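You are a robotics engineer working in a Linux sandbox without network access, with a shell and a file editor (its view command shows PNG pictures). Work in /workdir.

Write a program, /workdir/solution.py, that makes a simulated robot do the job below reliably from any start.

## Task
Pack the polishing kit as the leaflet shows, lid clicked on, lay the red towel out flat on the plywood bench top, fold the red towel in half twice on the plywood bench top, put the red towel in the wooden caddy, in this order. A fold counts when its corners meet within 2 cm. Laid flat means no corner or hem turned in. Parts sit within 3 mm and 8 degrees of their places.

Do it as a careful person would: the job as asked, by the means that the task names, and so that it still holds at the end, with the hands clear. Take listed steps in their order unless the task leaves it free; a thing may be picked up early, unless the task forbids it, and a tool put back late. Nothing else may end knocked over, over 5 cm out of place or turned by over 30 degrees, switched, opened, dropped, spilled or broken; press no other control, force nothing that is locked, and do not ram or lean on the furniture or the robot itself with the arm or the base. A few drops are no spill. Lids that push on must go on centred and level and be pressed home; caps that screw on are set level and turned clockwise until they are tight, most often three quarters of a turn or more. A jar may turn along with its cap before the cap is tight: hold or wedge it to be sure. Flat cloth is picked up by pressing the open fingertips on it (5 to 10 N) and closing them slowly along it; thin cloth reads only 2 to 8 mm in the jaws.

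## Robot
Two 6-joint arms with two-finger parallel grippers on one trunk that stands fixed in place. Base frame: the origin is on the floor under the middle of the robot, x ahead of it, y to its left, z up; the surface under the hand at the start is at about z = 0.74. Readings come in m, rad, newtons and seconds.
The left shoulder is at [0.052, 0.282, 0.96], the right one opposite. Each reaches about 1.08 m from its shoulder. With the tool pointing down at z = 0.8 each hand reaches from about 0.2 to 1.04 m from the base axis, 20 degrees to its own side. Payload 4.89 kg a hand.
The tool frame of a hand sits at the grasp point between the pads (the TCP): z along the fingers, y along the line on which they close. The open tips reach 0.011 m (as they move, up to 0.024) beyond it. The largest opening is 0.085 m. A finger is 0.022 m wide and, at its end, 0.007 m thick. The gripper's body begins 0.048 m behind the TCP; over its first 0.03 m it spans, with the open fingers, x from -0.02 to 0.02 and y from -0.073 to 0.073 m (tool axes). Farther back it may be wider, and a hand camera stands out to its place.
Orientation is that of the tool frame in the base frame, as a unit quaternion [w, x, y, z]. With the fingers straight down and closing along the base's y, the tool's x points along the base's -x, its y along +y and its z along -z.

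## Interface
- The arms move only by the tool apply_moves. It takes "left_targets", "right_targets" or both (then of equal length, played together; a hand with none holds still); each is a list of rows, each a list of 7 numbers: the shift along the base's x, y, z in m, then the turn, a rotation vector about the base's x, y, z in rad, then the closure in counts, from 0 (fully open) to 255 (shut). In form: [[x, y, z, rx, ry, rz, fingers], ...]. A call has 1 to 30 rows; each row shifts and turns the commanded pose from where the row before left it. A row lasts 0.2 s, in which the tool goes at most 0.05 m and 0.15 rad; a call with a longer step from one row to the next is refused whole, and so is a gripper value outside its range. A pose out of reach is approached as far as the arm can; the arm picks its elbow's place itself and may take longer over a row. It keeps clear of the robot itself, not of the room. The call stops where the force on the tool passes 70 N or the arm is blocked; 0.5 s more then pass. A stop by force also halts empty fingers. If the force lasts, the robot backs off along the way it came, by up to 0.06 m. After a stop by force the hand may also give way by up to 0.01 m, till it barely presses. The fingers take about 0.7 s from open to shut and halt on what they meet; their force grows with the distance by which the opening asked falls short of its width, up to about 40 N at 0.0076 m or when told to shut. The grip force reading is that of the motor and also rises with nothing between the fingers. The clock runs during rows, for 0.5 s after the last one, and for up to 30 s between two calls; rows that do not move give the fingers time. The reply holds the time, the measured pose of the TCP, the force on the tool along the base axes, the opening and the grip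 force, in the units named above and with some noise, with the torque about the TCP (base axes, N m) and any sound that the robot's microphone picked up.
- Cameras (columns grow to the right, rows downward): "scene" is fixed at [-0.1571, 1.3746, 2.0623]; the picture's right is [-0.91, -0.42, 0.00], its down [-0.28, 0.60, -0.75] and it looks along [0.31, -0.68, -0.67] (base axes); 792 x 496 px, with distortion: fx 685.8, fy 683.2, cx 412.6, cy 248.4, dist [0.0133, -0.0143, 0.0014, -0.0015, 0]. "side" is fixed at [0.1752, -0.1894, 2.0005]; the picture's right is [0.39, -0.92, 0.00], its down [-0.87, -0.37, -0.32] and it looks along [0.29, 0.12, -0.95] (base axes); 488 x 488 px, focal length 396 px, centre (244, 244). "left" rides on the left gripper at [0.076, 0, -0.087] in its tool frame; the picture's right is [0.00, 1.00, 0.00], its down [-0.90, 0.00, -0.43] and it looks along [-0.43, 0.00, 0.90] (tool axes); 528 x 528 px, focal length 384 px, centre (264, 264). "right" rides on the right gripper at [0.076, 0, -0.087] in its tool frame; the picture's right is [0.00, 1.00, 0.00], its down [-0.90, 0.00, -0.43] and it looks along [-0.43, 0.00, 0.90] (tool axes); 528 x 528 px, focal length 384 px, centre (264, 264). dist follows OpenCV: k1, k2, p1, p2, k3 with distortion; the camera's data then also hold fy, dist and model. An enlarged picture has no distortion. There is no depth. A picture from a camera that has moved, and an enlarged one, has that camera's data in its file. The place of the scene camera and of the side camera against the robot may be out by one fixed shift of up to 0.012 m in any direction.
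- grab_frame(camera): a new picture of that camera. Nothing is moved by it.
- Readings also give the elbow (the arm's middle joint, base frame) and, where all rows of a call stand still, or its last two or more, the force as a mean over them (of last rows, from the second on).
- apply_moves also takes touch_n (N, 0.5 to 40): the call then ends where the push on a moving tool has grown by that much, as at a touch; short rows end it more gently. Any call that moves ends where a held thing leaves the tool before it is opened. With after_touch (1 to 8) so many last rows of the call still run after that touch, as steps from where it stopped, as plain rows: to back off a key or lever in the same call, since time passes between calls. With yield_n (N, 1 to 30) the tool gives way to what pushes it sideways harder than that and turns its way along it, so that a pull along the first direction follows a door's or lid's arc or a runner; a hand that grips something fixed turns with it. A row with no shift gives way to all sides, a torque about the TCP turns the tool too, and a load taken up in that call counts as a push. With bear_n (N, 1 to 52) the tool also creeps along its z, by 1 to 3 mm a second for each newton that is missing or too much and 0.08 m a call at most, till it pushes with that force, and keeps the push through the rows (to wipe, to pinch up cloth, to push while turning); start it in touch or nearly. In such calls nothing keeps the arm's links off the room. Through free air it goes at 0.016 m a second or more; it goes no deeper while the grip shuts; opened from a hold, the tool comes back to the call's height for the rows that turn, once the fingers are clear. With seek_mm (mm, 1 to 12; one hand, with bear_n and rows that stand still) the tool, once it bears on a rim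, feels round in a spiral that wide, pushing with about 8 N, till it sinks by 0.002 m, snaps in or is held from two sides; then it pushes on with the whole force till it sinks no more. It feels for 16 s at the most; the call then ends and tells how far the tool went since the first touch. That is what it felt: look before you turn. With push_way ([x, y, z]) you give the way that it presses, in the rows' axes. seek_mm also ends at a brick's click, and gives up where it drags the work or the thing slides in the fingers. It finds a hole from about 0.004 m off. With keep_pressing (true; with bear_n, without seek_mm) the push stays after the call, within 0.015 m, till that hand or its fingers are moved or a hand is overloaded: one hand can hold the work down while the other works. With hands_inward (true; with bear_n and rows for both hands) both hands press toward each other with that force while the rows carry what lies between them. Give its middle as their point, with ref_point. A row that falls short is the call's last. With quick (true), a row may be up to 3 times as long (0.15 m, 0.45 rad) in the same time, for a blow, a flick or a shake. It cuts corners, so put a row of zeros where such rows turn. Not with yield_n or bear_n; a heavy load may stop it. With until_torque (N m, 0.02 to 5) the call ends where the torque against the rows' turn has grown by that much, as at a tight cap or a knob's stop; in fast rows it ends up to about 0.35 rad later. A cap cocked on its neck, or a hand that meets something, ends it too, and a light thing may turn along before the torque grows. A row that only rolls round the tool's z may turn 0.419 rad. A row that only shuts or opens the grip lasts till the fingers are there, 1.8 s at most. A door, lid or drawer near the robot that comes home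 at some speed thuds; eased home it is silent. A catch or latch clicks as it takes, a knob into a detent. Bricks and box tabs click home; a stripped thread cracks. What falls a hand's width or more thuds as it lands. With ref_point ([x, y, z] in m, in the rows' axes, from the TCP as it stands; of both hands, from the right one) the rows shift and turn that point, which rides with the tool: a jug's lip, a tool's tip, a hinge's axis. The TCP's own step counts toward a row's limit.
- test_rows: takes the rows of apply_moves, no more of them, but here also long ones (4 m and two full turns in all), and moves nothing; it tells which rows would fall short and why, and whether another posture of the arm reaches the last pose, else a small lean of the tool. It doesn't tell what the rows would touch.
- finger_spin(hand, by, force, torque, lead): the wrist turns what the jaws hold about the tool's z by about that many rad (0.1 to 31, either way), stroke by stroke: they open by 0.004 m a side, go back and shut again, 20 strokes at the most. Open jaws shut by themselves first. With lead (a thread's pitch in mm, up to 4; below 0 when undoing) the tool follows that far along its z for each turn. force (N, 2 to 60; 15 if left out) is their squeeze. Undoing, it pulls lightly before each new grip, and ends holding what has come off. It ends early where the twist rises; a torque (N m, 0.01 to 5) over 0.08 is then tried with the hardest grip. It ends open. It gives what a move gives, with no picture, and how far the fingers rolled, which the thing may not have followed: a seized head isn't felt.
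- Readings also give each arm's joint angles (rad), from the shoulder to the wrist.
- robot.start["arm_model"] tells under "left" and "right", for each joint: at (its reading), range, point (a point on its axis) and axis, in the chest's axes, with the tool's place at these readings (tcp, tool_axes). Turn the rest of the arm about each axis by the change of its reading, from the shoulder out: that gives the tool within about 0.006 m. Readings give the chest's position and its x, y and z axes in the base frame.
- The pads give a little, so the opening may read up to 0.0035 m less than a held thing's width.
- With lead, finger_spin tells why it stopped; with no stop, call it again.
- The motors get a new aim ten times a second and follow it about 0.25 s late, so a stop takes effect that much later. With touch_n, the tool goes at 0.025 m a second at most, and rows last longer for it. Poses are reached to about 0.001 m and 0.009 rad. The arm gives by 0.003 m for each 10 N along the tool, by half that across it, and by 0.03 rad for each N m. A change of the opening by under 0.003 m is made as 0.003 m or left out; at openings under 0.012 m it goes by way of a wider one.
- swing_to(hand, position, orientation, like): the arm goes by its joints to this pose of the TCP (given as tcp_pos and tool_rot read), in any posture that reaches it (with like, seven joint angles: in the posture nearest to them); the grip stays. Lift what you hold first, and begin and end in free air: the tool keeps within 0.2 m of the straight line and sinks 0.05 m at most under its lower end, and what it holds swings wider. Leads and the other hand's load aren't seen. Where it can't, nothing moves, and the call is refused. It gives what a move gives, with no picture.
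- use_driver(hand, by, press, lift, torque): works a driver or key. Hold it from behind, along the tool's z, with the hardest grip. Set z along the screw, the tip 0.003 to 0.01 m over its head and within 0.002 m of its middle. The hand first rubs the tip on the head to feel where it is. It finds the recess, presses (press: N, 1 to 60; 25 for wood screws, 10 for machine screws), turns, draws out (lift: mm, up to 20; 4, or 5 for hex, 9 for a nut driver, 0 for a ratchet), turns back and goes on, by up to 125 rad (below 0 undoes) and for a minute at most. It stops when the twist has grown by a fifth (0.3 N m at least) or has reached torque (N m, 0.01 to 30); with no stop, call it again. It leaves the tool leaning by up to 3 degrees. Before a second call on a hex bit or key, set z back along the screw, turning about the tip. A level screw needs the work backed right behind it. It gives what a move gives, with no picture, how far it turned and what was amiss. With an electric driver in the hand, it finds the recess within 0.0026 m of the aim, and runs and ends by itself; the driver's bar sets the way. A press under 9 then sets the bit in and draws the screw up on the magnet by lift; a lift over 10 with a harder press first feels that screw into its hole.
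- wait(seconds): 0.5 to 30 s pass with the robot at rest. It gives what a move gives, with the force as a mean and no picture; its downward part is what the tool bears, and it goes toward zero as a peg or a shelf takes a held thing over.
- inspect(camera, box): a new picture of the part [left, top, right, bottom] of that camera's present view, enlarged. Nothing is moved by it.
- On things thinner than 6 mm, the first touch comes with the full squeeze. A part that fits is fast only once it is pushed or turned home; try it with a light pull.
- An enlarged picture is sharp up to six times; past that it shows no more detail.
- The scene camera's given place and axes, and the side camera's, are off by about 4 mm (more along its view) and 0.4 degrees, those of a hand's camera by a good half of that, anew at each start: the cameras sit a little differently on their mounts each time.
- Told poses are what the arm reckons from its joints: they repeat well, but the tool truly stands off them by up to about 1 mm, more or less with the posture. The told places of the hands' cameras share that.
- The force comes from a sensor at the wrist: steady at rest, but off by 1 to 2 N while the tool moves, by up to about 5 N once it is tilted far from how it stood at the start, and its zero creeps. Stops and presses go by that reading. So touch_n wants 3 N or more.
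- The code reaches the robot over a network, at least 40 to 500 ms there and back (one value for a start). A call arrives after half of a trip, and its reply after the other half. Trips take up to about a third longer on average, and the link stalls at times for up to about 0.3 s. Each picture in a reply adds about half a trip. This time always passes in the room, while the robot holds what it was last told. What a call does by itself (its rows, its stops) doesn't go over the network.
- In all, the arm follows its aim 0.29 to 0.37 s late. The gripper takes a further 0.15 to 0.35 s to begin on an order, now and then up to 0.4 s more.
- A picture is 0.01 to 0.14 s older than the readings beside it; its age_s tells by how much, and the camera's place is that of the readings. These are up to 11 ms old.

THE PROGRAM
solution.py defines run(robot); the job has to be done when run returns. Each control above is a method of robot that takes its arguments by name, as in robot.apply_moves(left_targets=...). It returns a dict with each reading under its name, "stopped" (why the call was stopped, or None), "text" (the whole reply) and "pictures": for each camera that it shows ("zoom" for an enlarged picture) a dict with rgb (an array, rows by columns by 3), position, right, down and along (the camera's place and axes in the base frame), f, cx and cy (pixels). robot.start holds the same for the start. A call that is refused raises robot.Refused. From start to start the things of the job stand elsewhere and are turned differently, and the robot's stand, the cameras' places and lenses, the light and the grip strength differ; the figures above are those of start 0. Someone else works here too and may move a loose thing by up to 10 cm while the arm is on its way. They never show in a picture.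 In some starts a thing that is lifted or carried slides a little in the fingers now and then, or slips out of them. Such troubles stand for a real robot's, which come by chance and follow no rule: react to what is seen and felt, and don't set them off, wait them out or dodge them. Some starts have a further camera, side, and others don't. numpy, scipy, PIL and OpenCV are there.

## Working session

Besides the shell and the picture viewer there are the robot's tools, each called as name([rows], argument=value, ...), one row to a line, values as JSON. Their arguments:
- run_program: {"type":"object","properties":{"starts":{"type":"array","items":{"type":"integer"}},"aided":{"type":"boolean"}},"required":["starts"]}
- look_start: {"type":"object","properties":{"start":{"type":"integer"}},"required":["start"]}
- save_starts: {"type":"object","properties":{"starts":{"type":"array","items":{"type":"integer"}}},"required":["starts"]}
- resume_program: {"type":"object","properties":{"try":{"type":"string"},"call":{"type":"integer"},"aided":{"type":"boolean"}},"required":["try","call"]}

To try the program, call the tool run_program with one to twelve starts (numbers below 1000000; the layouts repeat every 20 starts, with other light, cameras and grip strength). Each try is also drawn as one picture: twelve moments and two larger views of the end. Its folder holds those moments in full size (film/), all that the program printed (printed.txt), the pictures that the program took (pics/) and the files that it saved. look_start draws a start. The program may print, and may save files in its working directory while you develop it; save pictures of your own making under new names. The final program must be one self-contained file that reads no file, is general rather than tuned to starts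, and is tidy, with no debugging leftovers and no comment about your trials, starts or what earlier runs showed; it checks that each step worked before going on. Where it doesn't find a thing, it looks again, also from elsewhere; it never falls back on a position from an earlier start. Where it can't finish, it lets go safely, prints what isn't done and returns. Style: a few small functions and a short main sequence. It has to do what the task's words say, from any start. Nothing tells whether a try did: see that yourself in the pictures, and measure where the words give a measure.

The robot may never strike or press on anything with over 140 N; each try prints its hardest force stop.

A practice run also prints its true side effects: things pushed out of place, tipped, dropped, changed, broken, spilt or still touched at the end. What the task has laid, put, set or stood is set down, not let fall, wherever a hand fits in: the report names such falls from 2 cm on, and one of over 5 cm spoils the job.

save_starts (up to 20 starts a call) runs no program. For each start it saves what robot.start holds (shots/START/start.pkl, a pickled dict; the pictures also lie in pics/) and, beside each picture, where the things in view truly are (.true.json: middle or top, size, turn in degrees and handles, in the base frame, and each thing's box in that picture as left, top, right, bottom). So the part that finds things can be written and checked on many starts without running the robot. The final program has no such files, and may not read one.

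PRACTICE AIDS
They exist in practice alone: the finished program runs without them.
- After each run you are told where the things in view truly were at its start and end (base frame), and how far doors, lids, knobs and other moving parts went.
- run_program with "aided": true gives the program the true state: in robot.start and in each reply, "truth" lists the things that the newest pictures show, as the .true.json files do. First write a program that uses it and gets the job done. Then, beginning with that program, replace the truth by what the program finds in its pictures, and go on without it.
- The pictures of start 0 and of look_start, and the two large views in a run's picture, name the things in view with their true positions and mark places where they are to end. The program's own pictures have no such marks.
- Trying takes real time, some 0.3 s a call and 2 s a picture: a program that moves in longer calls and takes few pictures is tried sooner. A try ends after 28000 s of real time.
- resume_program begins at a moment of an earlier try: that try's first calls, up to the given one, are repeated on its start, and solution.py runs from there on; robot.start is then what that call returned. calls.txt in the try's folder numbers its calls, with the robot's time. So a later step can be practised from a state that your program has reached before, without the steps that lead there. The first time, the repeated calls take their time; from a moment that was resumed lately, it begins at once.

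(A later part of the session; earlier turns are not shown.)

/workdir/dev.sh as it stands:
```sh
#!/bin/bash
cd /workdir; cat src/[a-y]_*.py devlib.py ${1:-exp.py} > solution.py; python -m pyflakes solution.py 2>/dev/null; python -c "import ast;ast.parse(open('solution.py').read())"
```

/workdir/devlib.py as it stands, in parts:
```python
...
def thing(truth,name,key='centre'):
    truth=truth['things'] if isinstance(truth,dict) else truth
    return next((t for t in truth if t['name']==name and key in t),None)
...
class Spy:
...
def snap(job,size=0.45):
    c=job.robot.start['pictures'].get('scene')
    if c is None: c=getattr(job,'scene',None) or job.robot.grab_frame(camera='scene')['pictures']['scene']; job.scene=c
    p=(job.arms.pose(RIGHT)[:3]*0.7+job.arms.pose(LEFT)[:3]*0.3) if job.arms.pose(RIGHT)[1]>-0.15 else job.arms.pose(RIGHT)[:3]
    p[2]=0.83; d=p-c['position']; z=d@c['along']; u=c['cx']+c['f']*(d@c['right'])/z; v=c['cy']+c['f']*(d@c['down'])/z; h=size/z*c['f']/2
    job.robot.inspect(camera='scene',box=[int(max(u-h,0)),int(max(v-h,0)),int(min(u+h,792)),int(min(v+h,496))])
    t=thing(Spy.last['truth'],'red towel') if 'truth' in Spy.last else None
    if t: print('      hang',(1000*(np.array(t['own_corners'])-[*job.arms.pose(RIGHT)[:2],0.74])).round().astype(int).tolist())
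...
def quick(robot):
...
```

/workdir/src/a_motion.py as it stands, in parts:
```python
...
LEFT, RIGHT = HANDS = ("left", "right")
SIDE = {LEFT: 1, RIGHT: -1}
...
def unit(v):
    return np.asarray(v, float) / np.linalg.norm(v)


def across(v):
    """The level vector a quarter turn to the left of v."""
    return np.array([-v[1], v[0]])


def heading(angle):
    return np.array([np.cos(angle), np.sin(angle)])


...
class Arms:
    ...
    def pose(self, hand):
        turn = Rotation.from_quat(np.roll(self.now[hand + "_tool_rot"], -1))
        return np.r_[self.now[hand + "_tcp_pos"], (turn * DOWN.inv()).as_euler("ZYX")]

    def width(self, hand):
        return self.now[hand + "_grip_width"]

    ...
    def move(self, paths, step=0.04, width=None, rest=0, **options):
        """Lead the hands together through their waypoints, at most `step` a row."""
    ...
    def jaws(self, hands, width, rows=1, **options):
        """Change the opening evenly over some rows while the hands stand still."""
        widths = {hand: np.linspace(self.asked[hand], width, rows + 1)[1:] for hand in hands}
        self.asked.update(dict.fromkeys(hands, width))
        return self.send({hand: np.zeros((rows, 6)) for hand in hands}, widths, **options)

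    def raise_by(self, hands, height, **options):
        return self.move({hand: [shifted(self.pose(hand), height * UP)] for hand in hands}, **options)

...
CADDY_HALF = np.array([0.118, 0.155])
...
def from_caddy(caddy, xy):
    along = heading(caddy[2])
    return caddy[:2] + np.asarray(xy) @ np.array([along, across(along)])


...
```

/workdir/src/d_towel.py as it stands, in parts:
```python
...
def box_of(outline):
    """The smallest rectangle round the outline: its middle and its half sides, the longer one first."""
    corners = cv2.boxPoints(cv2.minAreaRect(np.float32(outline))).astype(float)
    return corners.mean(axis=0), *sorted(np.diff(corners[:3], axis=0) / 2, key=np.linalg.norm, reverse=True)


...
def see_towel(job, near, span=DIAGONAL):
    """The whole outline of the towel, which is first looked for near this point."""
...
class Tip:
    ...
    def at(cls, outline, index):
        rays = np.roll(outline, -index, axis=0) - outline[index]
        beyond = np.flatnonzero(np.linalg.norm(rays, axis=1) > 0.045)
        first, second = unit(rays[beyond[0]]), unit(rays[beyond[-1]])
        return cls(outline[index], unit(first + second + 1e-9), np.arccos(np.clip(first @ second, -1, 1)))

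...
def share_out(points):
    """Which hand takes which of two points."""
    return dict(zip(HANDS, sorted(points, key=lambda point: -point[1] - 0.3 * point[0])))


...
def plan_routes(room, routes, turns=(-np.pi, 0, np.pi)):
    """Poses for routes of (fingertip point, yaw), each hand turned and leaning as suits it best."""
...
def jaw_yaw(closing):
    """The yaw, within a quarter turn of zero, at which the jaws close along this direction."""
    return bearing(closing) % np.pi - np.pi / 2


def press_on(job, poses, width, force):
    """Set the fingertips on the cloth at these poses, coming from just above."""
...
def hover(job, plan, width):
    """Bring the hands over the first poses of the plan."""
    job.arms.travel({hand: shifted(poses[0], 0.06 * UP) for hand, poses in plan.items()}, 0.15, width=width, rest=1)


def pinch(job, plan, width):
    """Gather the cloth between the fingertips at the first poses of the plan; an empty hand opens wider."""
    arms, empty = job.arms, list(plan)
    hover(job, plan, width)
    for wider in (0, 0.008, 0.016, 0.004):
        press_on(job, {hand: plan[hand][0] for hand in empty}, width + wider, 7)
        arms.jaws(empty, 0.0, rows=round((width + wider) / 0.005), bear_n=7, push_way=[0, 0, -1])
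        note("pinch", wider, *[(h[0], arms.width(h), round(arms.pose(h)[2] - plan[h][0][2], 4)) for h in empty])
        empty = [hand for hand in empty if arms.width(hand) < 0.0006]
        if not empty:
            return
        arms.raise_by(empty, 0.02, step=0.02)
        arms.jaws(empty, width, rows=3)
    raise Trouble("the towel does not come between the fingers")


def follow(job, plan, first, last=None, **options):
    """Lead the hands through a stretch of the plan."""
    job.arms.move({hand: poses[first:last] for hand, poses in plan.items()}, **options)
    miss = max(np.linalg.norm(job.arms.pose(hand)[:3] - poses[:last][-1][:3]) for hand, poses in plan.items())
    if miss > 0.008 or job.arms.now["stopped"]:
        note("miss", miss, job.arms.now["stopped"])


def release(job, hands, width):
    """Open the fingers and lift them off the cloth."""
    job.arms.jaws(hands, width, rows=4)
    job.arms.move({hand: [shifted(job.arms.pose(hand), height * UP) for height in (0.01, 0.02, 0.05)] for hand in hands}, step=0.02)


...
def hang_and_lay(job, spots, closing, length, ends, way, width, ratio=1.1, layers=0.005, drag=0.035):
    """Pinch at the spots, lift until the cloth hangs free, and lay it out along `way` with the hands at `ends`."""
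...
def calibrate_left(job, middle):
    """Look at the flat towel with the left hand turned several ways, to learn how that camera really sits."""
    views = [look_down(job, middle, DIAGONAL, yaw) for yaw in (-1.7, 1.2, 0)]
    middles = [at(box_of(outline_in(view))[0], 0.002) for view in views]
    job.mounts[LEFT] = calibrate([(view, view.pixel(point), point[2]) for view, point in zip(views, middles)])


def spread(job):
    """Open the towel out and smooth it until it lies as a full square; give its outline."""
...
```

```bash
cd /workdir && cat src/b_vision.py
```

```text
# ---------------------------------------------------------------- seeing

# log(red/green), log(green/blue) and log(green), each less that of the bench top: middle, spread
COLOURS = {
    "wood": ((0.01, 0.0, -0.15), (0.04, 0.07, 0.40)),
    "pale": ((-0.06, -0.09, 0.10), (0.03, 0.05, 0.25)),
    "tray": ((0.21, 0.0, -0.40), (0.06, 0.09, 0.30)),
    "towel": ((0.60, -0.27, -0.65), (0.20, 0.07, 0.45)),
    "yellow": ((0.04, 0.55, 0.0), (0.08, 0.16, 0.30)),
    "grey": ((-0.15, -0.28, 0.15), (0.05, 0.07, 0.35)),
    "black": ((-0.13, -0.28, -1.15), (0.09, 0.12, 0.45)),
    "red": ((0.52, 0.13, -1.00), (0.12, 0.12, 0.30)),
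    "brown": ((0.27, 0.16, -1.10), (0.08, 0.12, 0.25)),
    "green": ((-0.33, 0.04, -0.90), (0.14, 0.09, 0.30)),
}


class View:
    """A picture of a hand camera; `mount` is the camera's shift and turn from its told place."""

    def __init__(self, picture, mount=np.zeros(6)):
        self.picture = picture
        self.remount(mount)
        light = np.log(cv2.GaussianBlur(picture["rgb"].astype(np.float32), (0, 0), 0.7) + 4)
        tint = np.dstack([light[..., 0] - light[..., 1], light[..., 1] - light[..., 2], light[..., 1]])
        wood = (abs(tint[..., 0] - 0.13) < 0.13) & (abs(tint[..., 1] - 0.32) < 0.12) & (tint[..., 2] > 3.9)
        self.tint = tint - (np.median(tint[wood], axis=0) if wood.any() else np.float32([0.13, 0.31, 5.0]))
        odds = {name: (1 + (((self.tint - middle) / spread) ** 2).sum(axis=2) / 8) ** -6
                for name, (middle, spread) in COLOURS.items()}
        total = sum(odds.values())
        self.shares = {name: (odd / total).astype(np.float32) for name, odd in odds.items()}
        lacquer = cv2.GaussianBlur(self.shares["red"], (0, 0), 8) > 0.15    # its gloss and its shade count too
        self.shares["red"] += lacquer * (self.shares["towel"] + self.shares["brown"])

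    def remount(self, mount):
        axes = np.array([self.picture[name] for name in ("right", "down", "along")])
        self.place = self.picture["position"] + mount[:3] @ axes
        self.axes = Rotation.from_rotvec(mount[3:]).as_matrix() @ axes
        self.centre = np.array([self.picture["cx"], self.picture["cy"]]) - 0.5

    def pixel(self, points):
        seen = (points - self.place) @ self.axes.T
        return self.centre + self.picture["f"] * seen[..., :2] / np.maximum(seen[..., 2:], 0.01)

    def point(self, pixel, z):
        """Where the ray of a pixel meets the level z."""
        ray = np.r_[(pixel - self.centre) / self.picture["f"], 1] @ self.axes
        return self.place + ray * (z - self.place[2]) / ray[2]

    def sample(self, image, points):
        where = self.pixel(points).astype(np.float32)
        return cv2.remap(image, where[..., 0], where[..., 1], cv2.INTER_LINEAR)

    def chart(self, image, corner, size, cell, height=0.0):
        """The image laid out on a level grid, rows along x and columns along y."""
        grid = np.moveaxis(np.indices(size), 0, -1) * cell + corner
        return self.sample(image, np.dstack([grid, np.full(size, BENCH + height)]))


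def peak(scores, blur=1.0):
    """The highest score and its (row, column), to a fraction of a cell."""
    scores = np.pad(cv2.GaussianBlur(scores, (0, 0), blur), 1, mode="edge")
    row, column = np.array(np.unravel_index(scores[1:-1, 1:-1].argmax(), np.subtract(scores.shape, 2))) + 1
    lines = scores[row - 1:row + 2, column], scores[row, column - 1:column + 2]
    fine = [(c - a) / (2 * (2 * b - a - c) + 1e-9) for a, b, c in lines]
    return scores[row, column], np.array([row, column]) - 1 + fine


# ---------------------------------------------------------------- the kit

@dataclass(eq=False)
class Part:
    name: str
    profile: list           # (height, radius, colour of the band below), from the foot up
    key: str                # the colour that gives it away
    sure: float             # the match from which on it counts as found
    grip: float             # height of the fingertips over its foot when it is held
    socket: float           # its socket's place along the caddy

    def __post_init__(self):
        self.radius, self.height = self.profile[0][1], self.profile[-1][0]


TIN = Part("wax tin", [(0, .026, None), (.02, .026, "green"), (.03, .026, None), (.03, .0245, None),
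                       (.03, 0, "yellow")], "yellow", 0.55, 0.020, -0.0765)
LID = Part("tin lid", [(0, .028, None), (.01, .028, None), (.01, .0275, None), (.01, 0, "grey")],
           "grey", 0.55, 0.002, -0.0765)
BRUSH = Part("brush", [(0, .017, None), (.002, .016, None), (.017, .016, "red"), (.031, .0135, "red"),
                       (.042, .0155, "red"), (.066, .018, None), (.072, .016, "pale")], "red", 0.35, 0.026, -0.0135)
PHIAL = Part("phial", [(0, .014, None), (.0175, .014, "brown"), (.044, .014, None), (.0495, .014, "brown"),
                       (.058, .0095, "brown"), (.072, .0095, "black")], "black", 0.3, 0.026, 0.0415)
STICK = Part("wax stick", [(0, .011, None), (.05, .011, "yellow")], "yellow", 0.55, 0.026, 0.0895)
KIT = [TIN, LID, BRUSH, PHIAL, STICK]
CHAMFER = 0.00125


def stencils(view, part, foot, axis, sunk):
    """For each colour of the part, weights that favour it where it would show and not round about."""
    side = unit(np.cross(axis, [0.3, 0.5, 0.01]))
    turns = np.linspace(0, 2 * np.pi, 32)
    circle = np.outer(np.cos(turns), side) + np.outer(np.sin(turns), np.cross(axis, side))
    rings = np.array([view.pixel(foot + max(height, sunk) * axis + radius * circle)
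                      for height, radius, _ in part.profile])
    rim = int(np.clip(0.25 * np.ptp(rings[0], axis=0).max(), 2, 12))
    corner = np.floor(rings.min(axis=(0, 1))) - rim
    size = np.minimum(rings.max(axis=(0, 1)) - corner + rim + 1, 600).astype(int)
    drawing = np.zeros(size[::-1], np.uint8)
    colours = [colour or (None if axis[2] > 0.5 else "pale") for _, _, colour in part.profile]
    for band in range(1, len(rings))[::1 if (view.place - foot) @ axis > 0 else -1]:
        hull = cv2.convexHull(np.int32(16 * (rings[band - 1:band + 1] - corner).reshape(-1, 2)))
        cv2.fillConvexPoly(drawing, hull, 1 + colours.index(colours[band]), shift=4)
    shown = {colour: drawing == 1 + colours.index(colour) for colour in colours[1:] if colour}
    area = max(np.sum(list(shown.values())), 0.4 * np.count_nonzero(drawing), 1)
    return corner, size, {colour: np.float32((2 * mask - (ndimage.distance_transform_edt(~mask) <= rim)) / area)
                          for colour, mask in shown.items()}


def fit_part(view, part, foot, axis=UP, reach=12, rounds=3, sunk=0.0):
    """Shift the part on its level until it matches the picture best: (score up to 1, foot)."""
    for _ in range(rounds):
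        corner, size, weights = stencils(view, part, foot, axis, sunk)
        crop = np.c_[np.eye(2), reach - corner]
        score, shift = peak(sum(
            cv2.matchTemplate(cv2.warpAffine(view.shares[colour], crop, tuple(size + 2 * reach)), weight, cv2.TM_CCORR)
            for colour, weight in weights.items()))
        middle = foot + axis * part.height / 2
        foot = foot + view.point(view.pixel(middle) + shift[::-1] - reach, middle[2]) - middle
    return score, foot


def fit_lying(view, part, middle):
    """The best match of the part on its side about this point of its support: (score, foot, axis)."""
    def lying(angle, middle, reach):
        axis = np.r_[heading(angle), 0]
        score, foot = fit_part(view, part, middle - axis * part.height / 2, axis, reach, rounds=1)
        return score, angle, foot + axis * part.height / 2

    reach = int(0.025 * view.picture["f"] / np.linalg.norm(middle - view.place))
    score, angle, middle = max(lying(angle, middle + part.radius * UP, reach) for angle in np.arange(0, 6.2, 0.39))
    for step in (0.13, 0.04):
        score, angle, middle = max(lying(angle + turn * step, middle, 8) for turn in range(-2, 3))
    axis = np.r_[heading(angle), 0]
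    return score, middle - axis * part.height / 2, axis


def spots(view, colour, height):
    """The middles of the patches of a colour, taken to lie at this height."""
    _, _, stats, middles = cv2.connectedComponentsWithStats(np.uint8(view.shares[colour] > 0.5))
    return [view.point(middle, BENCH + height) for middle, stat in zip(middles[1:], stats[1:])
            if 25 < stat[4] < 30000]


def find_caddy(view):
    """The caddy by its brown tray and walls and its dark sockets: (score, [x, y, yaw])."""
    cell, corner = 0.003, np.array([0.2, -0.9])
    brown = view.chart(view.shares["tray"], corner, (320, 380), cell, BLOCK_TOP)
    dark = view.chart(np.clip(-view.tint[..., 2], 0, 0.8), corner, (320, 380), cell, BLOCK_TOP)
    grid = (np.moveaxis(np.indices((141, 141)), 0, -1) - 70) * cell

    def contrast(chart, inside, outside):
        return cv2.matchTemplate(chart, np.float32(inside / inside.sum() - outside / outside.sum()), cv2.TM_CCORR)

    def match(yaw):
        local = to_caddy(np.array([0, 0, yaw]), grid)
        beyond = (np.abs(local) - CADDY_HALF).max(axis=2)
        block = (local[..., 1] > BLOCK_EDGE) & (beyond < -0.008)
        rims = np.min([np.linalg.norm(local - [part.socket, SOCKET_ROW], axis=2) - part.radius - CHAMFER
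                       for part in KIT], axis=0)
        score, where = peak(contrast(brown, (beyond < 0) & ~block, block | (abs(beyond - 0.014) < 0.008))
                            + contrast(dark, abs(rims + 0.004) < 0.004, abs(rims - 0.004) < 0.004))
        return score, (*(corner + (where + 70) * cell), yaw)

    yaw = max(map(match, np.arange(-np.pi, np.pi, 0.08)))[1][2]
    score, caddy = max(map(match, yaw + np.arange(-0.06, 0.061, 0.01)))
    return score, np.array(caddy)


def caddy_stays(view, caddy):
    """Whether the socket block still shows where it was, with brown wood on both sides."""
    along = np.linspace(-0.105, 0.105, 60)
    agreement = []
    for row, height, brown in [(0.06, TRAY_FLOOR, 1), (0.081, BLOCK_TOP, 0), (0.143, BLOCK_TOP, 0),
                               (0.151, CADDY_TOP, 1)]:
        points = np.c_[from_caddy(caddy, np.c_[along, [row] * 60]), [BENCH + height] * 60]
        shown = (np.abs(view.pixel(points) - [264, 130]) < [255, 125]).all(axis=1)
        share = view.sample(view.shares["tray"] + view.shares["brown"], points[None])[0]
        agreement += list(np.abs(share - brown)[shown] < 0.5)
    return len(agreement) < 20 or np.mean(agreement) > 0.65


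def fit_socket(view, part, guess, reach=0.012):
    """The rim of a part's socket near the guess: (share of the rim that shows, middle)."""
    cell, radius = 0.0002, part.radius + CHAMFER
    half, free = int(radius / cell) + 6, int(reach / cell)
    corner = guess - (half + free) * cell
    chart = view.chart(view.tint[..., 2].copy(), corner, (2 * (half + free) + 1,) * 2, cell, BLOCK_TOP)
    slope = np.dstack(np.gradient(cv2.GaussianBlur(chart, (0, 0), 1.2)))
    slope /= np.linalg.norm(slope, axis=2, keepdims=True) + 0.004
    grid = (np.moveaxis(np.indices((2 * half + 1,) * 2), 0, -1) - half) * cell
    span = np.linalg.norm(grid, axis=2, keepdims=True) + 1e-9
    ring = np.exp(-0.5 * ((span - radius) / 0.0003) ** 2)
    score, where = peak(cv2.matchTemplate(slope, np.float32(ring * grid / span / ring.sum()), cv2.TM_CCORR))
    return score, corner + (where + half) * cell


def find_edges(view, room):
    """Note the bench's near and right edges and the leaflet's foot, as far as they show."""
    cell, corner, size = 0.004, np.array([0.2, -0.9]), (240, 280)
    seen = view.chart(np.ones(view.tint.shape[:2], np.float32), corner, size, cell) > 0.99
    grey = view.chart(view.shares["grey"] + view.shares["black"], corner, size, cell) > 0.5
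    top = ndimage.binary_opening(seen & ~grey, iterations=3)
    pieces, _ = ndimage.label(top)
    top = ndimage.binary_fill_holes(pieces == np.bincount(pieces[top]).argmax())
    near, right = top.argmax(axis=0), top.argmax(axis=1)
    room.front = corner[0] + cell * (2 + np.percentile(near[top.any(axis=0)], 40))
    first = int((room.front - corner[0]) / cell)
    room.wall = corner[1] + cell * (2 + np.percentile(right[first + 5:first + 50], 60))
    paper = view.chart(view.shares["grey"], corner, size, cell)[first + 80:first + 135, 100:200] > 0.5
    rows = np.flatnonzero(paper.mean(axis=1) > 0.25)
    room.leaflet = corner[0] + cell * (first + 80 + (rows[0] if len(rows) else 35))


def calibrate(sightings):
    """The camera mounting that brings together the sightings (view, pixel, z) of one point."""
    def errors(guess):
        misses = [guess[:6] / [0.0025, 0.0025, 0.003, 0.004, 0.004, 0.004]]
        for view, pixel, z in sightings:
            view.remount(guess[:6])
            point = view.point(pixel, z)
            misses.append((point[:2] - guess[6:]) / (0.003 * np.linalg.norm(point - view.place)))
        return np.concatenate(misses)

    view, pixel, z = sightings[-1]
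    return least_squares(errors, np.r_[np.zeros(6), view.point(pixel, z)[:2]], x_scale=0.001).x[:6]
```

```bash
cd /workdir && cat src/c_kit.py
```

```text
# ---------------------------------------------------------------- finding the kit

class Job:
    """The robot and all that it has found out."""

    def __init__(self, robot):
        self.robot, self.arms, self.room = robot, Arms(robot), Room()
        self.mounts = {hand: np.zeros(6) for hand in HANDS}
        self.packed = []
        self.grip = None

    def look(self, hand=RIGHT):
        return View(self.robot.grab_frame(camera=hand)["pictures"][hand], self.mounts[hand])

    def look_from(self, pose):
        self.arms.travel({RIGHT: pose}, 0.125, rest=2, width=OPEN)
        return self.look()


def in_sight(view, points):
    """Whether the points lie within the picture and clear of the open fingers."""
    column, row = view.pixel(points).T
    return (abs(column - 264) < 250) & (10 < row) & (row < np.where(abs(column - 264) < 100, 450, 310))


def find_part(view, room, part):
    """The part's foot and axis as this picture shows them, or None."""
    fits = []
    for spot in spots(view, part.key, 0.6 * part.height):
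        if in_sight(view, spot) and room.front < spot[0] < room.leaflet + 0.03 and spot[1] > room.wall:
            on_tin = part is LID and TIN in room.places and np.linalg.norm((spot - room.places[TIN][0])[:2]) < 0.03
            ground = at(spot, SOCKET_FLOOR + 0.026 if on_tin else room.level(spot))
            score, foot = fit_part(view, part, ground, reach=25)
            fits.append((score + 0.05, foot, UP))
            if part is not LID and 0.1 < score < 0.8:
                fits.append(fit_lying(view, part, ground))
    if part is STICK and TIN in room.places:
        fits = [fit for fit in fits if np.linalg.norm(fit[1] + fit[2] * 0.025 - room.places[TIN][0] - 0.025 * UP) > 0.03]
    fits = [fit for fit in fits if fit[1][0] < room.leaflet - 0.012]
    score, *place = max(fits, key=lambda fit: fit[0], default=(0,))
    return place if score > part.sure else None


def notice_parts(job, view):
    """Note where this picture shows the loose parts; give those that it shows."""
    seen = []
    for part in KIT[len(job.packed):]:
        if place := find_part(view, job.room, part):
            job.room.places[part] = place
            seen.append(part)
    return seen


def survey(job):
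    """Look over the bench from several places until the caddy and all loose parts are found."""
    room, views = job.room, []
    room.caddy, room.places, room.towel = None, {}, []
    for ahead, y, z, yaw in [(0.15, -0.3, 1.2, 0), (0.1, 0, 1.17, 0), (0.22, -0.18, 1.15, 0.7),
                             (0.04, -0.35, 1.15, 0), (0.1, 0.08, 1.08, 0.6)]:
        views.append(job.look_from((room.front + ahead, y, z, yaw, -0.05, 0)))
        if room.caddy is None and (found := find_caddy(views[-1]))[0] > 0.6:
            room.caddy = found[1]
            room.places.update({part: (seat_of(room, part), UP) for part in job.packed})
        notice_parts(job, views[-1])
        cloth = views[-1].chart(views[-1].shares["towel"], (0, -1), (60, 90), 0.02)
        room.towel += list(0.02 * np.argwhere(cloth > 0.9) - (0, 1))
        if room.caddy is not None and len(room.places) == len(KIT):
            return views
    missing = ["caddy"] if room.caddy is None else [part.name for part in KIT if part not in room.places]
    raise Trouble("cannot see the " + " and the ".join(missing))


def calibrate_camera(job):
    """Look at the tin with the hand turned several ways, to learn how the camera really sits."""
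    views, (foot, _) = survey(job), job.room.places[TIN]
    for yaw in (-1.6, 1.6, 0):
        options = [(posed(foot, (0.02, 0, 0.14), (turn, lean, 0)), 0.03 * abs(lean) + 0.004 * abs(turn - yaw))
                   for turn, lean in product(YAWS, LEANS)]
        views.append(job.look_from(job.room.best_pose(RIGHT, options, OPEN)[0]))
    fits = [(view, *fit_part(view, TIN, foot)) for view in views]
    tops = [(view, place + TIN.height * UP) for view, score, place in fits if score > 0.7]
    if min(score for _, score, _ in fits[-3:]) < 0.7 or np.ptp([top for _, top in tops], axis=0).max() > 0.015:
        raise Trouble("the tin did not stay in one place")
    job.mounts[RIGHT] = calibrate([(view, view.pixel(top), top[2]) for view, top in tops])


# ---------------------------------------------------------------- handling the kit

YAWS = np.arange(-2.2, 2.21, 0.2)
LEANS = np.arange(-0.6, 0.61, 0.1)


@dataclass
class Grip:
    """A part in the right hand: its foot and its axis in the tool frame."""
    part: Part
    foot: np.ndarray
    axis: np.ndarray

    @classmethod
    def at(cls, part, place, pose):
        back = attitude(pose[3:]).inv()
        return cls(part, back.apply(place[0] - pose[:3]), back.apply(place[1].copy()))

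    def place(self, pose):
        turn = attitude(pose[3:])
        return pose[:3] + turn.apply(self.foot), turn.apply(self.axis)

    def upright(self, foot, yaw):
        """The pose that stands the part on this point."""
        return posed(foot, self.foot, (yaw, np.arctan2(self.axis[0], -self.axis[2]), 0))


def grasp_pose(part, place, angles):
    """The pose that has the fingertips on both sides of the part."""
    foot, axis = place
    corner = 0.011 * abs(np.sin(angles[1]))
    if axis[2] > 0.5:
        tips = foot + (part.grip + corner) * UP
    else:
        tips = foot + axis * (0.5 * part.height - 0.002) + (0.003 + corner - part.radius) * UP
    return posed(tips, (0, 0, tip_reach(2 * part.radius)), angles)


def seat_of(room, part):
    """Where the part's foot is to end."""
    return at(from_caddy(room.caddy, [part.socket, SOCKET_ROW]), SOCKET_FLOOR + 0.022 * (part is LID))


def plan_seating(room, part):
    """Angles of the hand for taking the standing part and for seating it, with one lean for both."""
    plans = []
    for lean in LEANS:
        (take, first), (put, second) = [
            room.best_pose(RIGHT, [(grasp_pose(part, place, (yaw, lean, 0)), 0.002 * abs(yaw)) for yaw in YAWS],
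                           2 * part.radius + spare, ignore)
            for place, spare, ignore in [(room.places[part], 0.016, [part]),
                                         ((seat_of(room, part), UP), 0.008, [part, TIN, "caddy"])]]
        plans.append((min(first, second) + 0.2 * (first + second) - 0.025 * abs(lean), take[3:], put[3:]))
    return max(plans, key=lambda plan: plan[0])[1:]


def sight_seat(job, part, angles):
    """Look at the part's socket, or at the tin for the lid, from close by."""
    seat = seat_of(job.room, part)
    view = job.look_from(shifted(grasp_pose(part, (seat, UP), angles), 0.09 * UP))
    if part is LID:
        score, middle = fit_part(view, TIN, at(seat, SOCKET_FLOOR), reach=20, sunk=BLOCK_TOP - SOCKET_FLOOR)
    else:
        score, middle = fit_socket(view, part, seat[:2])
    if score < 0.55:
        raise Trouble(f"the place for the {part.name} is not where it was")
    job.room.caddy[:2] += middle[:2] - seat[:2]


def take(job, part, angles):
    """Come down on the part in stages, looking at it each time, and grip it."""
    arms, room, width = job.arms, job.room, 2 * part.radius + 0.016
    for over in (0.1, 0.06):
        before = room.places[part]
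        pose = shifted(grasp_pose(part, before, angles), over * UP)
        if part not in notice_parts(job, job.look_from(pose)):
            raise Trouble(f"the {part.name} is not where it was")
        if np.abs(np.subtract(room.places[part], before) / [[0.012], [0.4]]).max() > 1:
            raise Trouble(f"the {part.name} has moved")
    pose = grasp_pose(part, room.places[part], angles)
    arms.go(RIGHT, shifted(pose, 0.06 * UP), width=width, rest=2)
    if not (arms.go(RIGHT, pose, step=0.01, touch_n=4) and arms.settle(RIGHT, pose)):
        raise Trouble(f"the way down to the {part.name} is blocked")
    score, foot = fit_part(job.look(), part, *room.places[part], reach=25)
    if score < 0.6 * part.sure or np.linalg.norm(foot - room.places[part][0]) > 0.005:
        raise Trouble(f"the {part.name} is not between the fingers")
    arms.jaws([RIGHT], 2 * part.radius - 0.003, rows=3)
    arms.jaws([RIGHT], 2 * part.radius - 0.016, rows=3)
    if abs(arms.width(RIGHT) - 2 * part.radius + 0.002) > 0.006:
        raise Trouble(f"the {part.name} is not in the hand")
    job.grip = Grip.at(part, room.places.pop(part), pose)
    job.grip.foot[1] = 0


def lift_needed(room, grip, pose):
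    """How far the pose must rise for hand and part to clear what is under and beside them."""
    (foot, axis), radius = grip.place(pose), grip.part.radius
    ends = np.array([foot, foot + axis * grip.part.height]) + radius * abs(axis[2]) * UP
    balls = np.r_[hand_balls(pose, 2 * radius), np.c_[ends, [radius] * 2]]
    lifts = [np.where(aside < balls[:, 3] + 0.012, balls[:, 3] + 0.008 - above, -1)
             for aside, above in room.obstacles(balls)]
    return max(np.max(lifts), BENCH + room.level(foot) + 0.004 - (balls[-2:, 2] - radius).min(),
               BENCH + 0.003 - (balls[:-2, 2] - balls[:-2, 3]).min())


def carry(job, goal):
    """Bring the held part over the goal, slowly and no higher than the things on the way need."""
    room, grip, start, routes = job.room, job.grip, job.arms.pose(RIGHT), []
    way = goal - start
    count = 3 + int(max(np.linalg.norm(way[:2]) / 0.015, np.abs(way[3:]).sum() / 0.12))
    share = np.linspace(0, 1, count)
    for bulge, skew in [(0, 1), *product((-0.16, -0.1, -0.05, 0.05, 0.1, 0.16), (0.6, 1.6))]:
        poses = start + np.outer(share, way)
        poses[:, :2] += np.outer(bulge * np.sin(np.pi * share ** skew), across(heading(bearing(way))))
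        heights = poses[:, 2] + [lift_needed(room, grip, pose) for pose in poses]
        heights[-1] = max(heights[-1], goal[2])
        steps = np.abs(np.subtract.outer(range(count), range(count)))
        poses[:, 2] = (heights - 0.012 * np.maximum(steps - 1, 0)).max(axis=1)
        feet = np.array([grip.place(pose)[0] for pose in poses])
        tight = min(min(room.clearance(RIGHT, pose, 2 * grip.part.radius) for pose in poses[1:-1:2]),
                    feet[1:, 0].min() - room.front - 0.03, 0)
        length = np.linalg.norm(np.diff(poses[:, :2], axis=0), axis=1).sum()
        routes.append((length * (np.mean(feet[:, 2]) - BENCH + 0.03) - tight, poses))
    if not job.arms.go(RIGHT, *min(routes, key=lambda route: route[0])[1], goal, step=0.024, rest=1):
        raise Trouble(f"the {grip.part.name} slipped out")


def lower(job, pose, force):
    """Come straight down until something bears; give how far over the pose that was."""
    job.arms.go(RIGHT, shifted(pose, -0.007 * UP), step=0.002, touch_n=force)
    return job.arms.pose(RIGHT)[2] - pose[2]


def let_go(job):
    """Open the right hand a little and lift it clear."""
    arms, job.grip = job.arms, None
    arms.jaws([RIGHT], min(OPEN, arms.width(RIGHT) + 0.012), rows=3)
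    for _ in range(2):
        if arms.raise_by([RIGHT], max(0, BENCH + 0.125 - arms.pose(RIGHT)[2]), step=0.02):
            break


def free_spot(room, near):
    """A clear place on the bench, in easy reach and not far from this point."""
    points = np.array([at(xy) for xy in product(np.arange(room.front + 0.12, min(room.leaflet - 0.15, 0.76), 0.02),
                                                np.arange(room.wall + 0.25, 0.05, 0.02))])
    gaps = [aside for aside, _ in room.obstacles(points, ["caddy"])]
    gaps.append((np.abs(to_caddy(room.caddy, points[:, :2])) - CADDY_HALF).max(axis=1))
    gaps += [np.linalg.norm(points[:, :2] - point, axis=1) + 0.03 for point in room.towel]
    return points[np.argmax(np.minimum(np.min(gaps, axis=0), 0.09) - 0.1 * np.linalg.norm(points - near, axis=1))]


def set_aside(job, standing=True):
    """Put the held part down at a clear place, on its foot or on its side as it is."""
    grip, pose = job.grip, job.arms.pose(RIGHT)
    spot, middle = free_spot(job.room, pose[:3]), grip.foot + grip.axis * grip.part.height / 2
    if standing:
        options = [(grip.upright(spot, yaw), 0.002 * abs(yaw - pose[3])) for yaw in YAWS]
    else:
        options = [(posed(spot + grip.part.radius * UP, middle, (yaw, pose[4], 0)), 0.002 * abs(abs(yaw) - 1))
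                   for yaw in YAWS]
    goal, _ = job.room.best_pose(RIGHT, options, 2 * grip.part.radius + 0.012)
    carry(job, shifted(goal, 0.008 * UP))
    note("aside", lower(job, goal, 5), goal)
    let_go(job)
    job.room.caddy = None


def stand_up(job, part):
    """Stand a fallen part on its foot, or else lay it where there is room to do that."""
    room, place, width = job.room, job.room.places[part], 2 * part.radius + 0.016
    yaws = [yaw for yaw in bearing(place[1]) + np.pi * np.arange(-1, 2) if abs(yaw) < 2.3]
    options = [(grasp_pose(part, place, (yaw, 1.07 if heading(yaw) @ place[1][:2] > 0 else -0.5, 0)), 0) for yaw in yaws]
    pose, worth = room.best_pose(RIGHT, options, width, [part])
    if worth < 0.004:
        options = [(grasp_pose(part, place, (yaw, lean, 0)), 0.02 * abs(lean)) for yaw, lean in product(yaws, LEANS)]
        pose, _ = room.best_pose(RIGHT, options, width, [part])
    note("stand", part, place[0], place[1], worth, pose)
    take(job, part, pose[3:])
    set_aside(job, standing=worth >= 0.004)


def seat_part(job, yaw):
    """Carry the held part to its seat and set it in."""
    arms, grip, part = job.arms, job.grip, job.grip.part
    home = grip.upright(seat_of(job.room, part), yaw)
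    above = shifted(home, (0.017 if part is LID else 0.023) * UP)
    carry(job, above)
    view, (foot, axis) = job.look(), grip.place(arms.pose(RIGHT))
    inhand(job, view, grip)
    if not caddy_stays(view, job.room.caddy):
        raise Trouble("the caddy has moved")
    if np.linalg.norm(fit_part(view, part, foot, axis, reach=40)[1] - foot) > 0.005:
        raise Trouble(f"the {part.name} has slid in the fingers")
    arms.settle(RIGHT, above)
    short = lower(job, home, 12)
    note("down", part, short)
    if short > 0.004:
        arms.jaws([RIGHT], arms.asked[RIGHT], rows=2, bear_n=12, seek_mm=4, push_way=[0, 0, -1])
        note("seek", part, arms.pose(RIGHT)[:3] - home[:3])
        if arms.pose(RIGHT)[2] - home[2] > 0.008:
            raise Trouble(f"the {part.name} does not go in")
        job.room.caddy[:2] += 0.5 * (arms.pose(RIGHT) - home)[:2]
    let_go(job)


def press_home(job, part, angles):
    """Feel with the fingertips whether the part sits at its depth; the lid is pressed until it clicks."""
    arms, width = job.arms, 0.026 if part in (TIN, LID) else 0.0
    pose = posed(seat_of(job.room, part) + part.height * UP, (0, 0, tip_reach(width)), angles)
    pose[2] += 0.011 * abs(np.sin(angles[1]))
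    arms.travel({RIGHT: shifted(pose, 0.025 * UP)}, 0.125, width=width, rest=2)
    proud = lower(job, pose, 5)
    note("top", part, proud)
    for force in (35, 48):
        if part is LID and -0.005 < proud < 0.006 and (force == 35 or not arms.clicked):
            arms.jaws([RIGHT], width, rows=8, bear_n=force, push_way=[0, 0, -1])
    arms.raise_by([RIGHT], 0.006, step=0.003)
    let_go(job)
    return -0.005 < proud < 0.006 and (part is not LID or arms.clicked)


def pack(job, part):
    """One try at getting the part into its place, or at least to where it can be taken."""
    room, (foot, axis) = job.room, job.room.places[part]
    if axis[2] < 0.5:
        return stand_up(job, part)
    taking, putting = plan_seating(room, part)
    if room.level(foot) < BLOCK_TOP:
        sight_seat(job, part, putting)
        job.arms.clicked = False
        take(job, part, taking)
        seat_part(job, putting[0])
        if not press_home(job, part, putting):
            raise Trouble(f"the {part.name} does not sit in its place")
    elif np.linalg.norm((foot - seat_of(room, part))[:2]) > 0.012 or not press_home(job, part, putting):
        take(job, part, taking)
        return set_aside(job)
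    room.places[part] = (seat_of(room, part), UP)
    job.packed.append(part)


def put_away(job):
    """After a mishap, set down whatever is still held; all must then be looked for afresh."""
    try:
        if job.grip and job.arms.width(RIGHT) > 2 * job.grip.part.radius - 0.008:
            set_aside(job)
    except Trouble as trouble:
        print("Also:", trouble)
    let_go(job)
    job.room.caddy = None


def pack_kit(job):
    job.arms.move({LEFT: [PARKED[LEFT]], RIGHT: [(0.48, -0.3, 1.2, 0, 0, 0)]}, rest=1)
    find_edges(job.look(), job.room)
    for _ in range(20):
        try:
            if not job.mounts[RIGHT].any():
                calibrate_camera(job)
            if job.room.caddy is None:
                survey(job)
            pack(job, KIT[len(job.packed)])
        except Trouble as trouble:
            print("Trying again:", trouble)
            put_away(job)
        if len(job.packed) == len(KIT):
            return
    raise Trouble(f"the {KIT[len(job.packed)].name} is not in its place")
```

```bash
cd /workdir && python - <<'EOF'
import re
s=open('src/d_towel.py').read()
s=s.replace('''def pinch(job, plan, width):
    """Gather the cloth between the fingertips at the first poses of the plan; an empty hand opens wider."""''','''def pinch(job, plan, width, force=7):
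    """Gather the cloth between the fingertips at the first poses of the plan; an empty hand opens wider."""''')
s=s.replace("width + wider, 7)","width + wider, force)").replace("0.005), bear_n=7,","0.005), bear_n=force,")
open('src/d_towel.py','w').write(s)
EOF
cat > exp.py <<'EOF'
VAR=[(.05,7,5,0),(.07,7,5,0),(.085,7,5,0),(.05,12,5,0),(.07,12,5,0),(.06,4,5,0),(.06,7,3,0),(.06,7,5,.024),(.07,7,5,.03),(.085,10,5,.03)]
def fold_once(job,outline):
    room=job.room
    m,a,b=box_of(outline); line=max((a,-a,b,-b),key=lambda v:v[1]); u=unit(line)
    spots={h:m+SIDE[h]*(line-0.02*u) for h in HANDS}
    ymax=max(from_caddy(room.caddy,CADDY_HALF*s)[1] for s in product((-1,1),repeat=2))
    home=np.array([room.front+0.22,max(ymax+0.24,0.05)]); A=heading(0.52); way=-across(A)
    ends={h:home+0.065*way+SIDE[h]*A*(np.linalg.norm(line)-0.02) for h in HANDS}
    hang_and_lay(job,spots,across(u),0.155,ends,way,0.04)
    return home,way
def run(robot):
    job=quick(robot); room=job.room; arms=job.arms
    seed=int(1000*room.front)
    outline=spread(job); m=box_of(outline)[0]
    calibrate_left(job,m); outline=see_towel(job,m)
    home,way=fold_once(job,outline)
    C=lambda:np.array(thing(Spy.last['truth'],'red towel')['own_corners'])
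    for W,F,S,stop in np.roll(VAR,seed%10,axis=0):
        outline=see_towel(job,home,0.36); m,a,b=box_of(outline); A=unit(a); B=unit(b)*np.sign(b@way); hb=np.linalg.norm(b)
        c0=C(); order=np.argsort(c0[:,:2]@A+0.0*c0[:,2]); 
        pairs=[sorted(order[:2],key=lambda i:c0[i,2]),sorted(order[2:],key=lambda i:c0[i,2])]; order=pairs[0]+pairs[1]
        so,ss=m-B*(hb-0.025),m+B*(hb-0.025)
        spots=share_out([so,ss]); ho=LEFT if spots[LEFT] is so else RIGHT
        plan=plan_routes(room,{h:[(at(p,z),jaw_yaw(A)) for z in (0,0.07,0.008)] for h,p in spots.items()})
        hover(job,plan,W); press_on(job,{h:p[0] for h,p in plan.items()},W,F)
        arms.jaws(HANDS,stop,rows=round((W-stop)*1000/S),bear_n=F,push_way=[0,0,-1])
        if stop:
            arms.raise_by(HANDS,0.006,step=0.003); arms.jaws(HANDS,0,rows=6)
        ws=[arms.width(h) for h in (ho,*[h for h in HANDS if h!=ho])]
        follow(job,plan,1,2,step=0.02,rest=3)
        job.robot.grab_frame(camera='scene'); c1=C(); snap(job,0.4) if 0 else None
        d0=np.abs((c0[order,:2]-m)@A)*1000; d1=np.abs((c1[order,:2]-m)@A)*1000
        print('V',W,F,S,stop,'box %d x %d'%(2000*np.linalg.norm(a),2000*hb),'w',np.round(np.array(ws)*1000,1),'d0',d0.round(),'moved',(d0-d1).round(),'lat',((c1-c0)[order,:2]@B*1000).round(),'z',((c1[order,2]-.74)*1000).round())
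        follow(job,plan,2,step=0.02); release(job,HANDS,W)
        outline=see_towel(job,home,0.36); m,a,b=box_of(outline); A=unit(a)*np.sign(a[0])
        routes={h:[(at(m+SIDE[h]*A*(np.linalg.norm(a)-0.03)-0.02*B),0),(at(home+SIDE[h]*A*0.14-0.02*B),0)] for h in HANDS}
        plan=plan_routes(room,routes,np.arange(-1.6,1.7,0.4))
        hover(job,plan,0.0); press_on(job,{h:p[0] for h,p in plan.items()},0.0,4)
        arms.move({h:[np.r_[p[1][:2],arms.pose(h)[2:]]] for h,p in plan.items()},step=0.01,bear_n=4,push_way=[0,0,-1])
        arms.raise_by(HANDS,0.05,step=0.02)
EOF
sed -i 's/^    note("plan".*/    if worth(best) < 0.03: note("plan", float(worth(best)), *[(round(r, 3), np.round(p[0][3:5], 2).tolist()) for r, p in best])/' src/d_towel.py
./dev.sh
```

```text
(no output)
```

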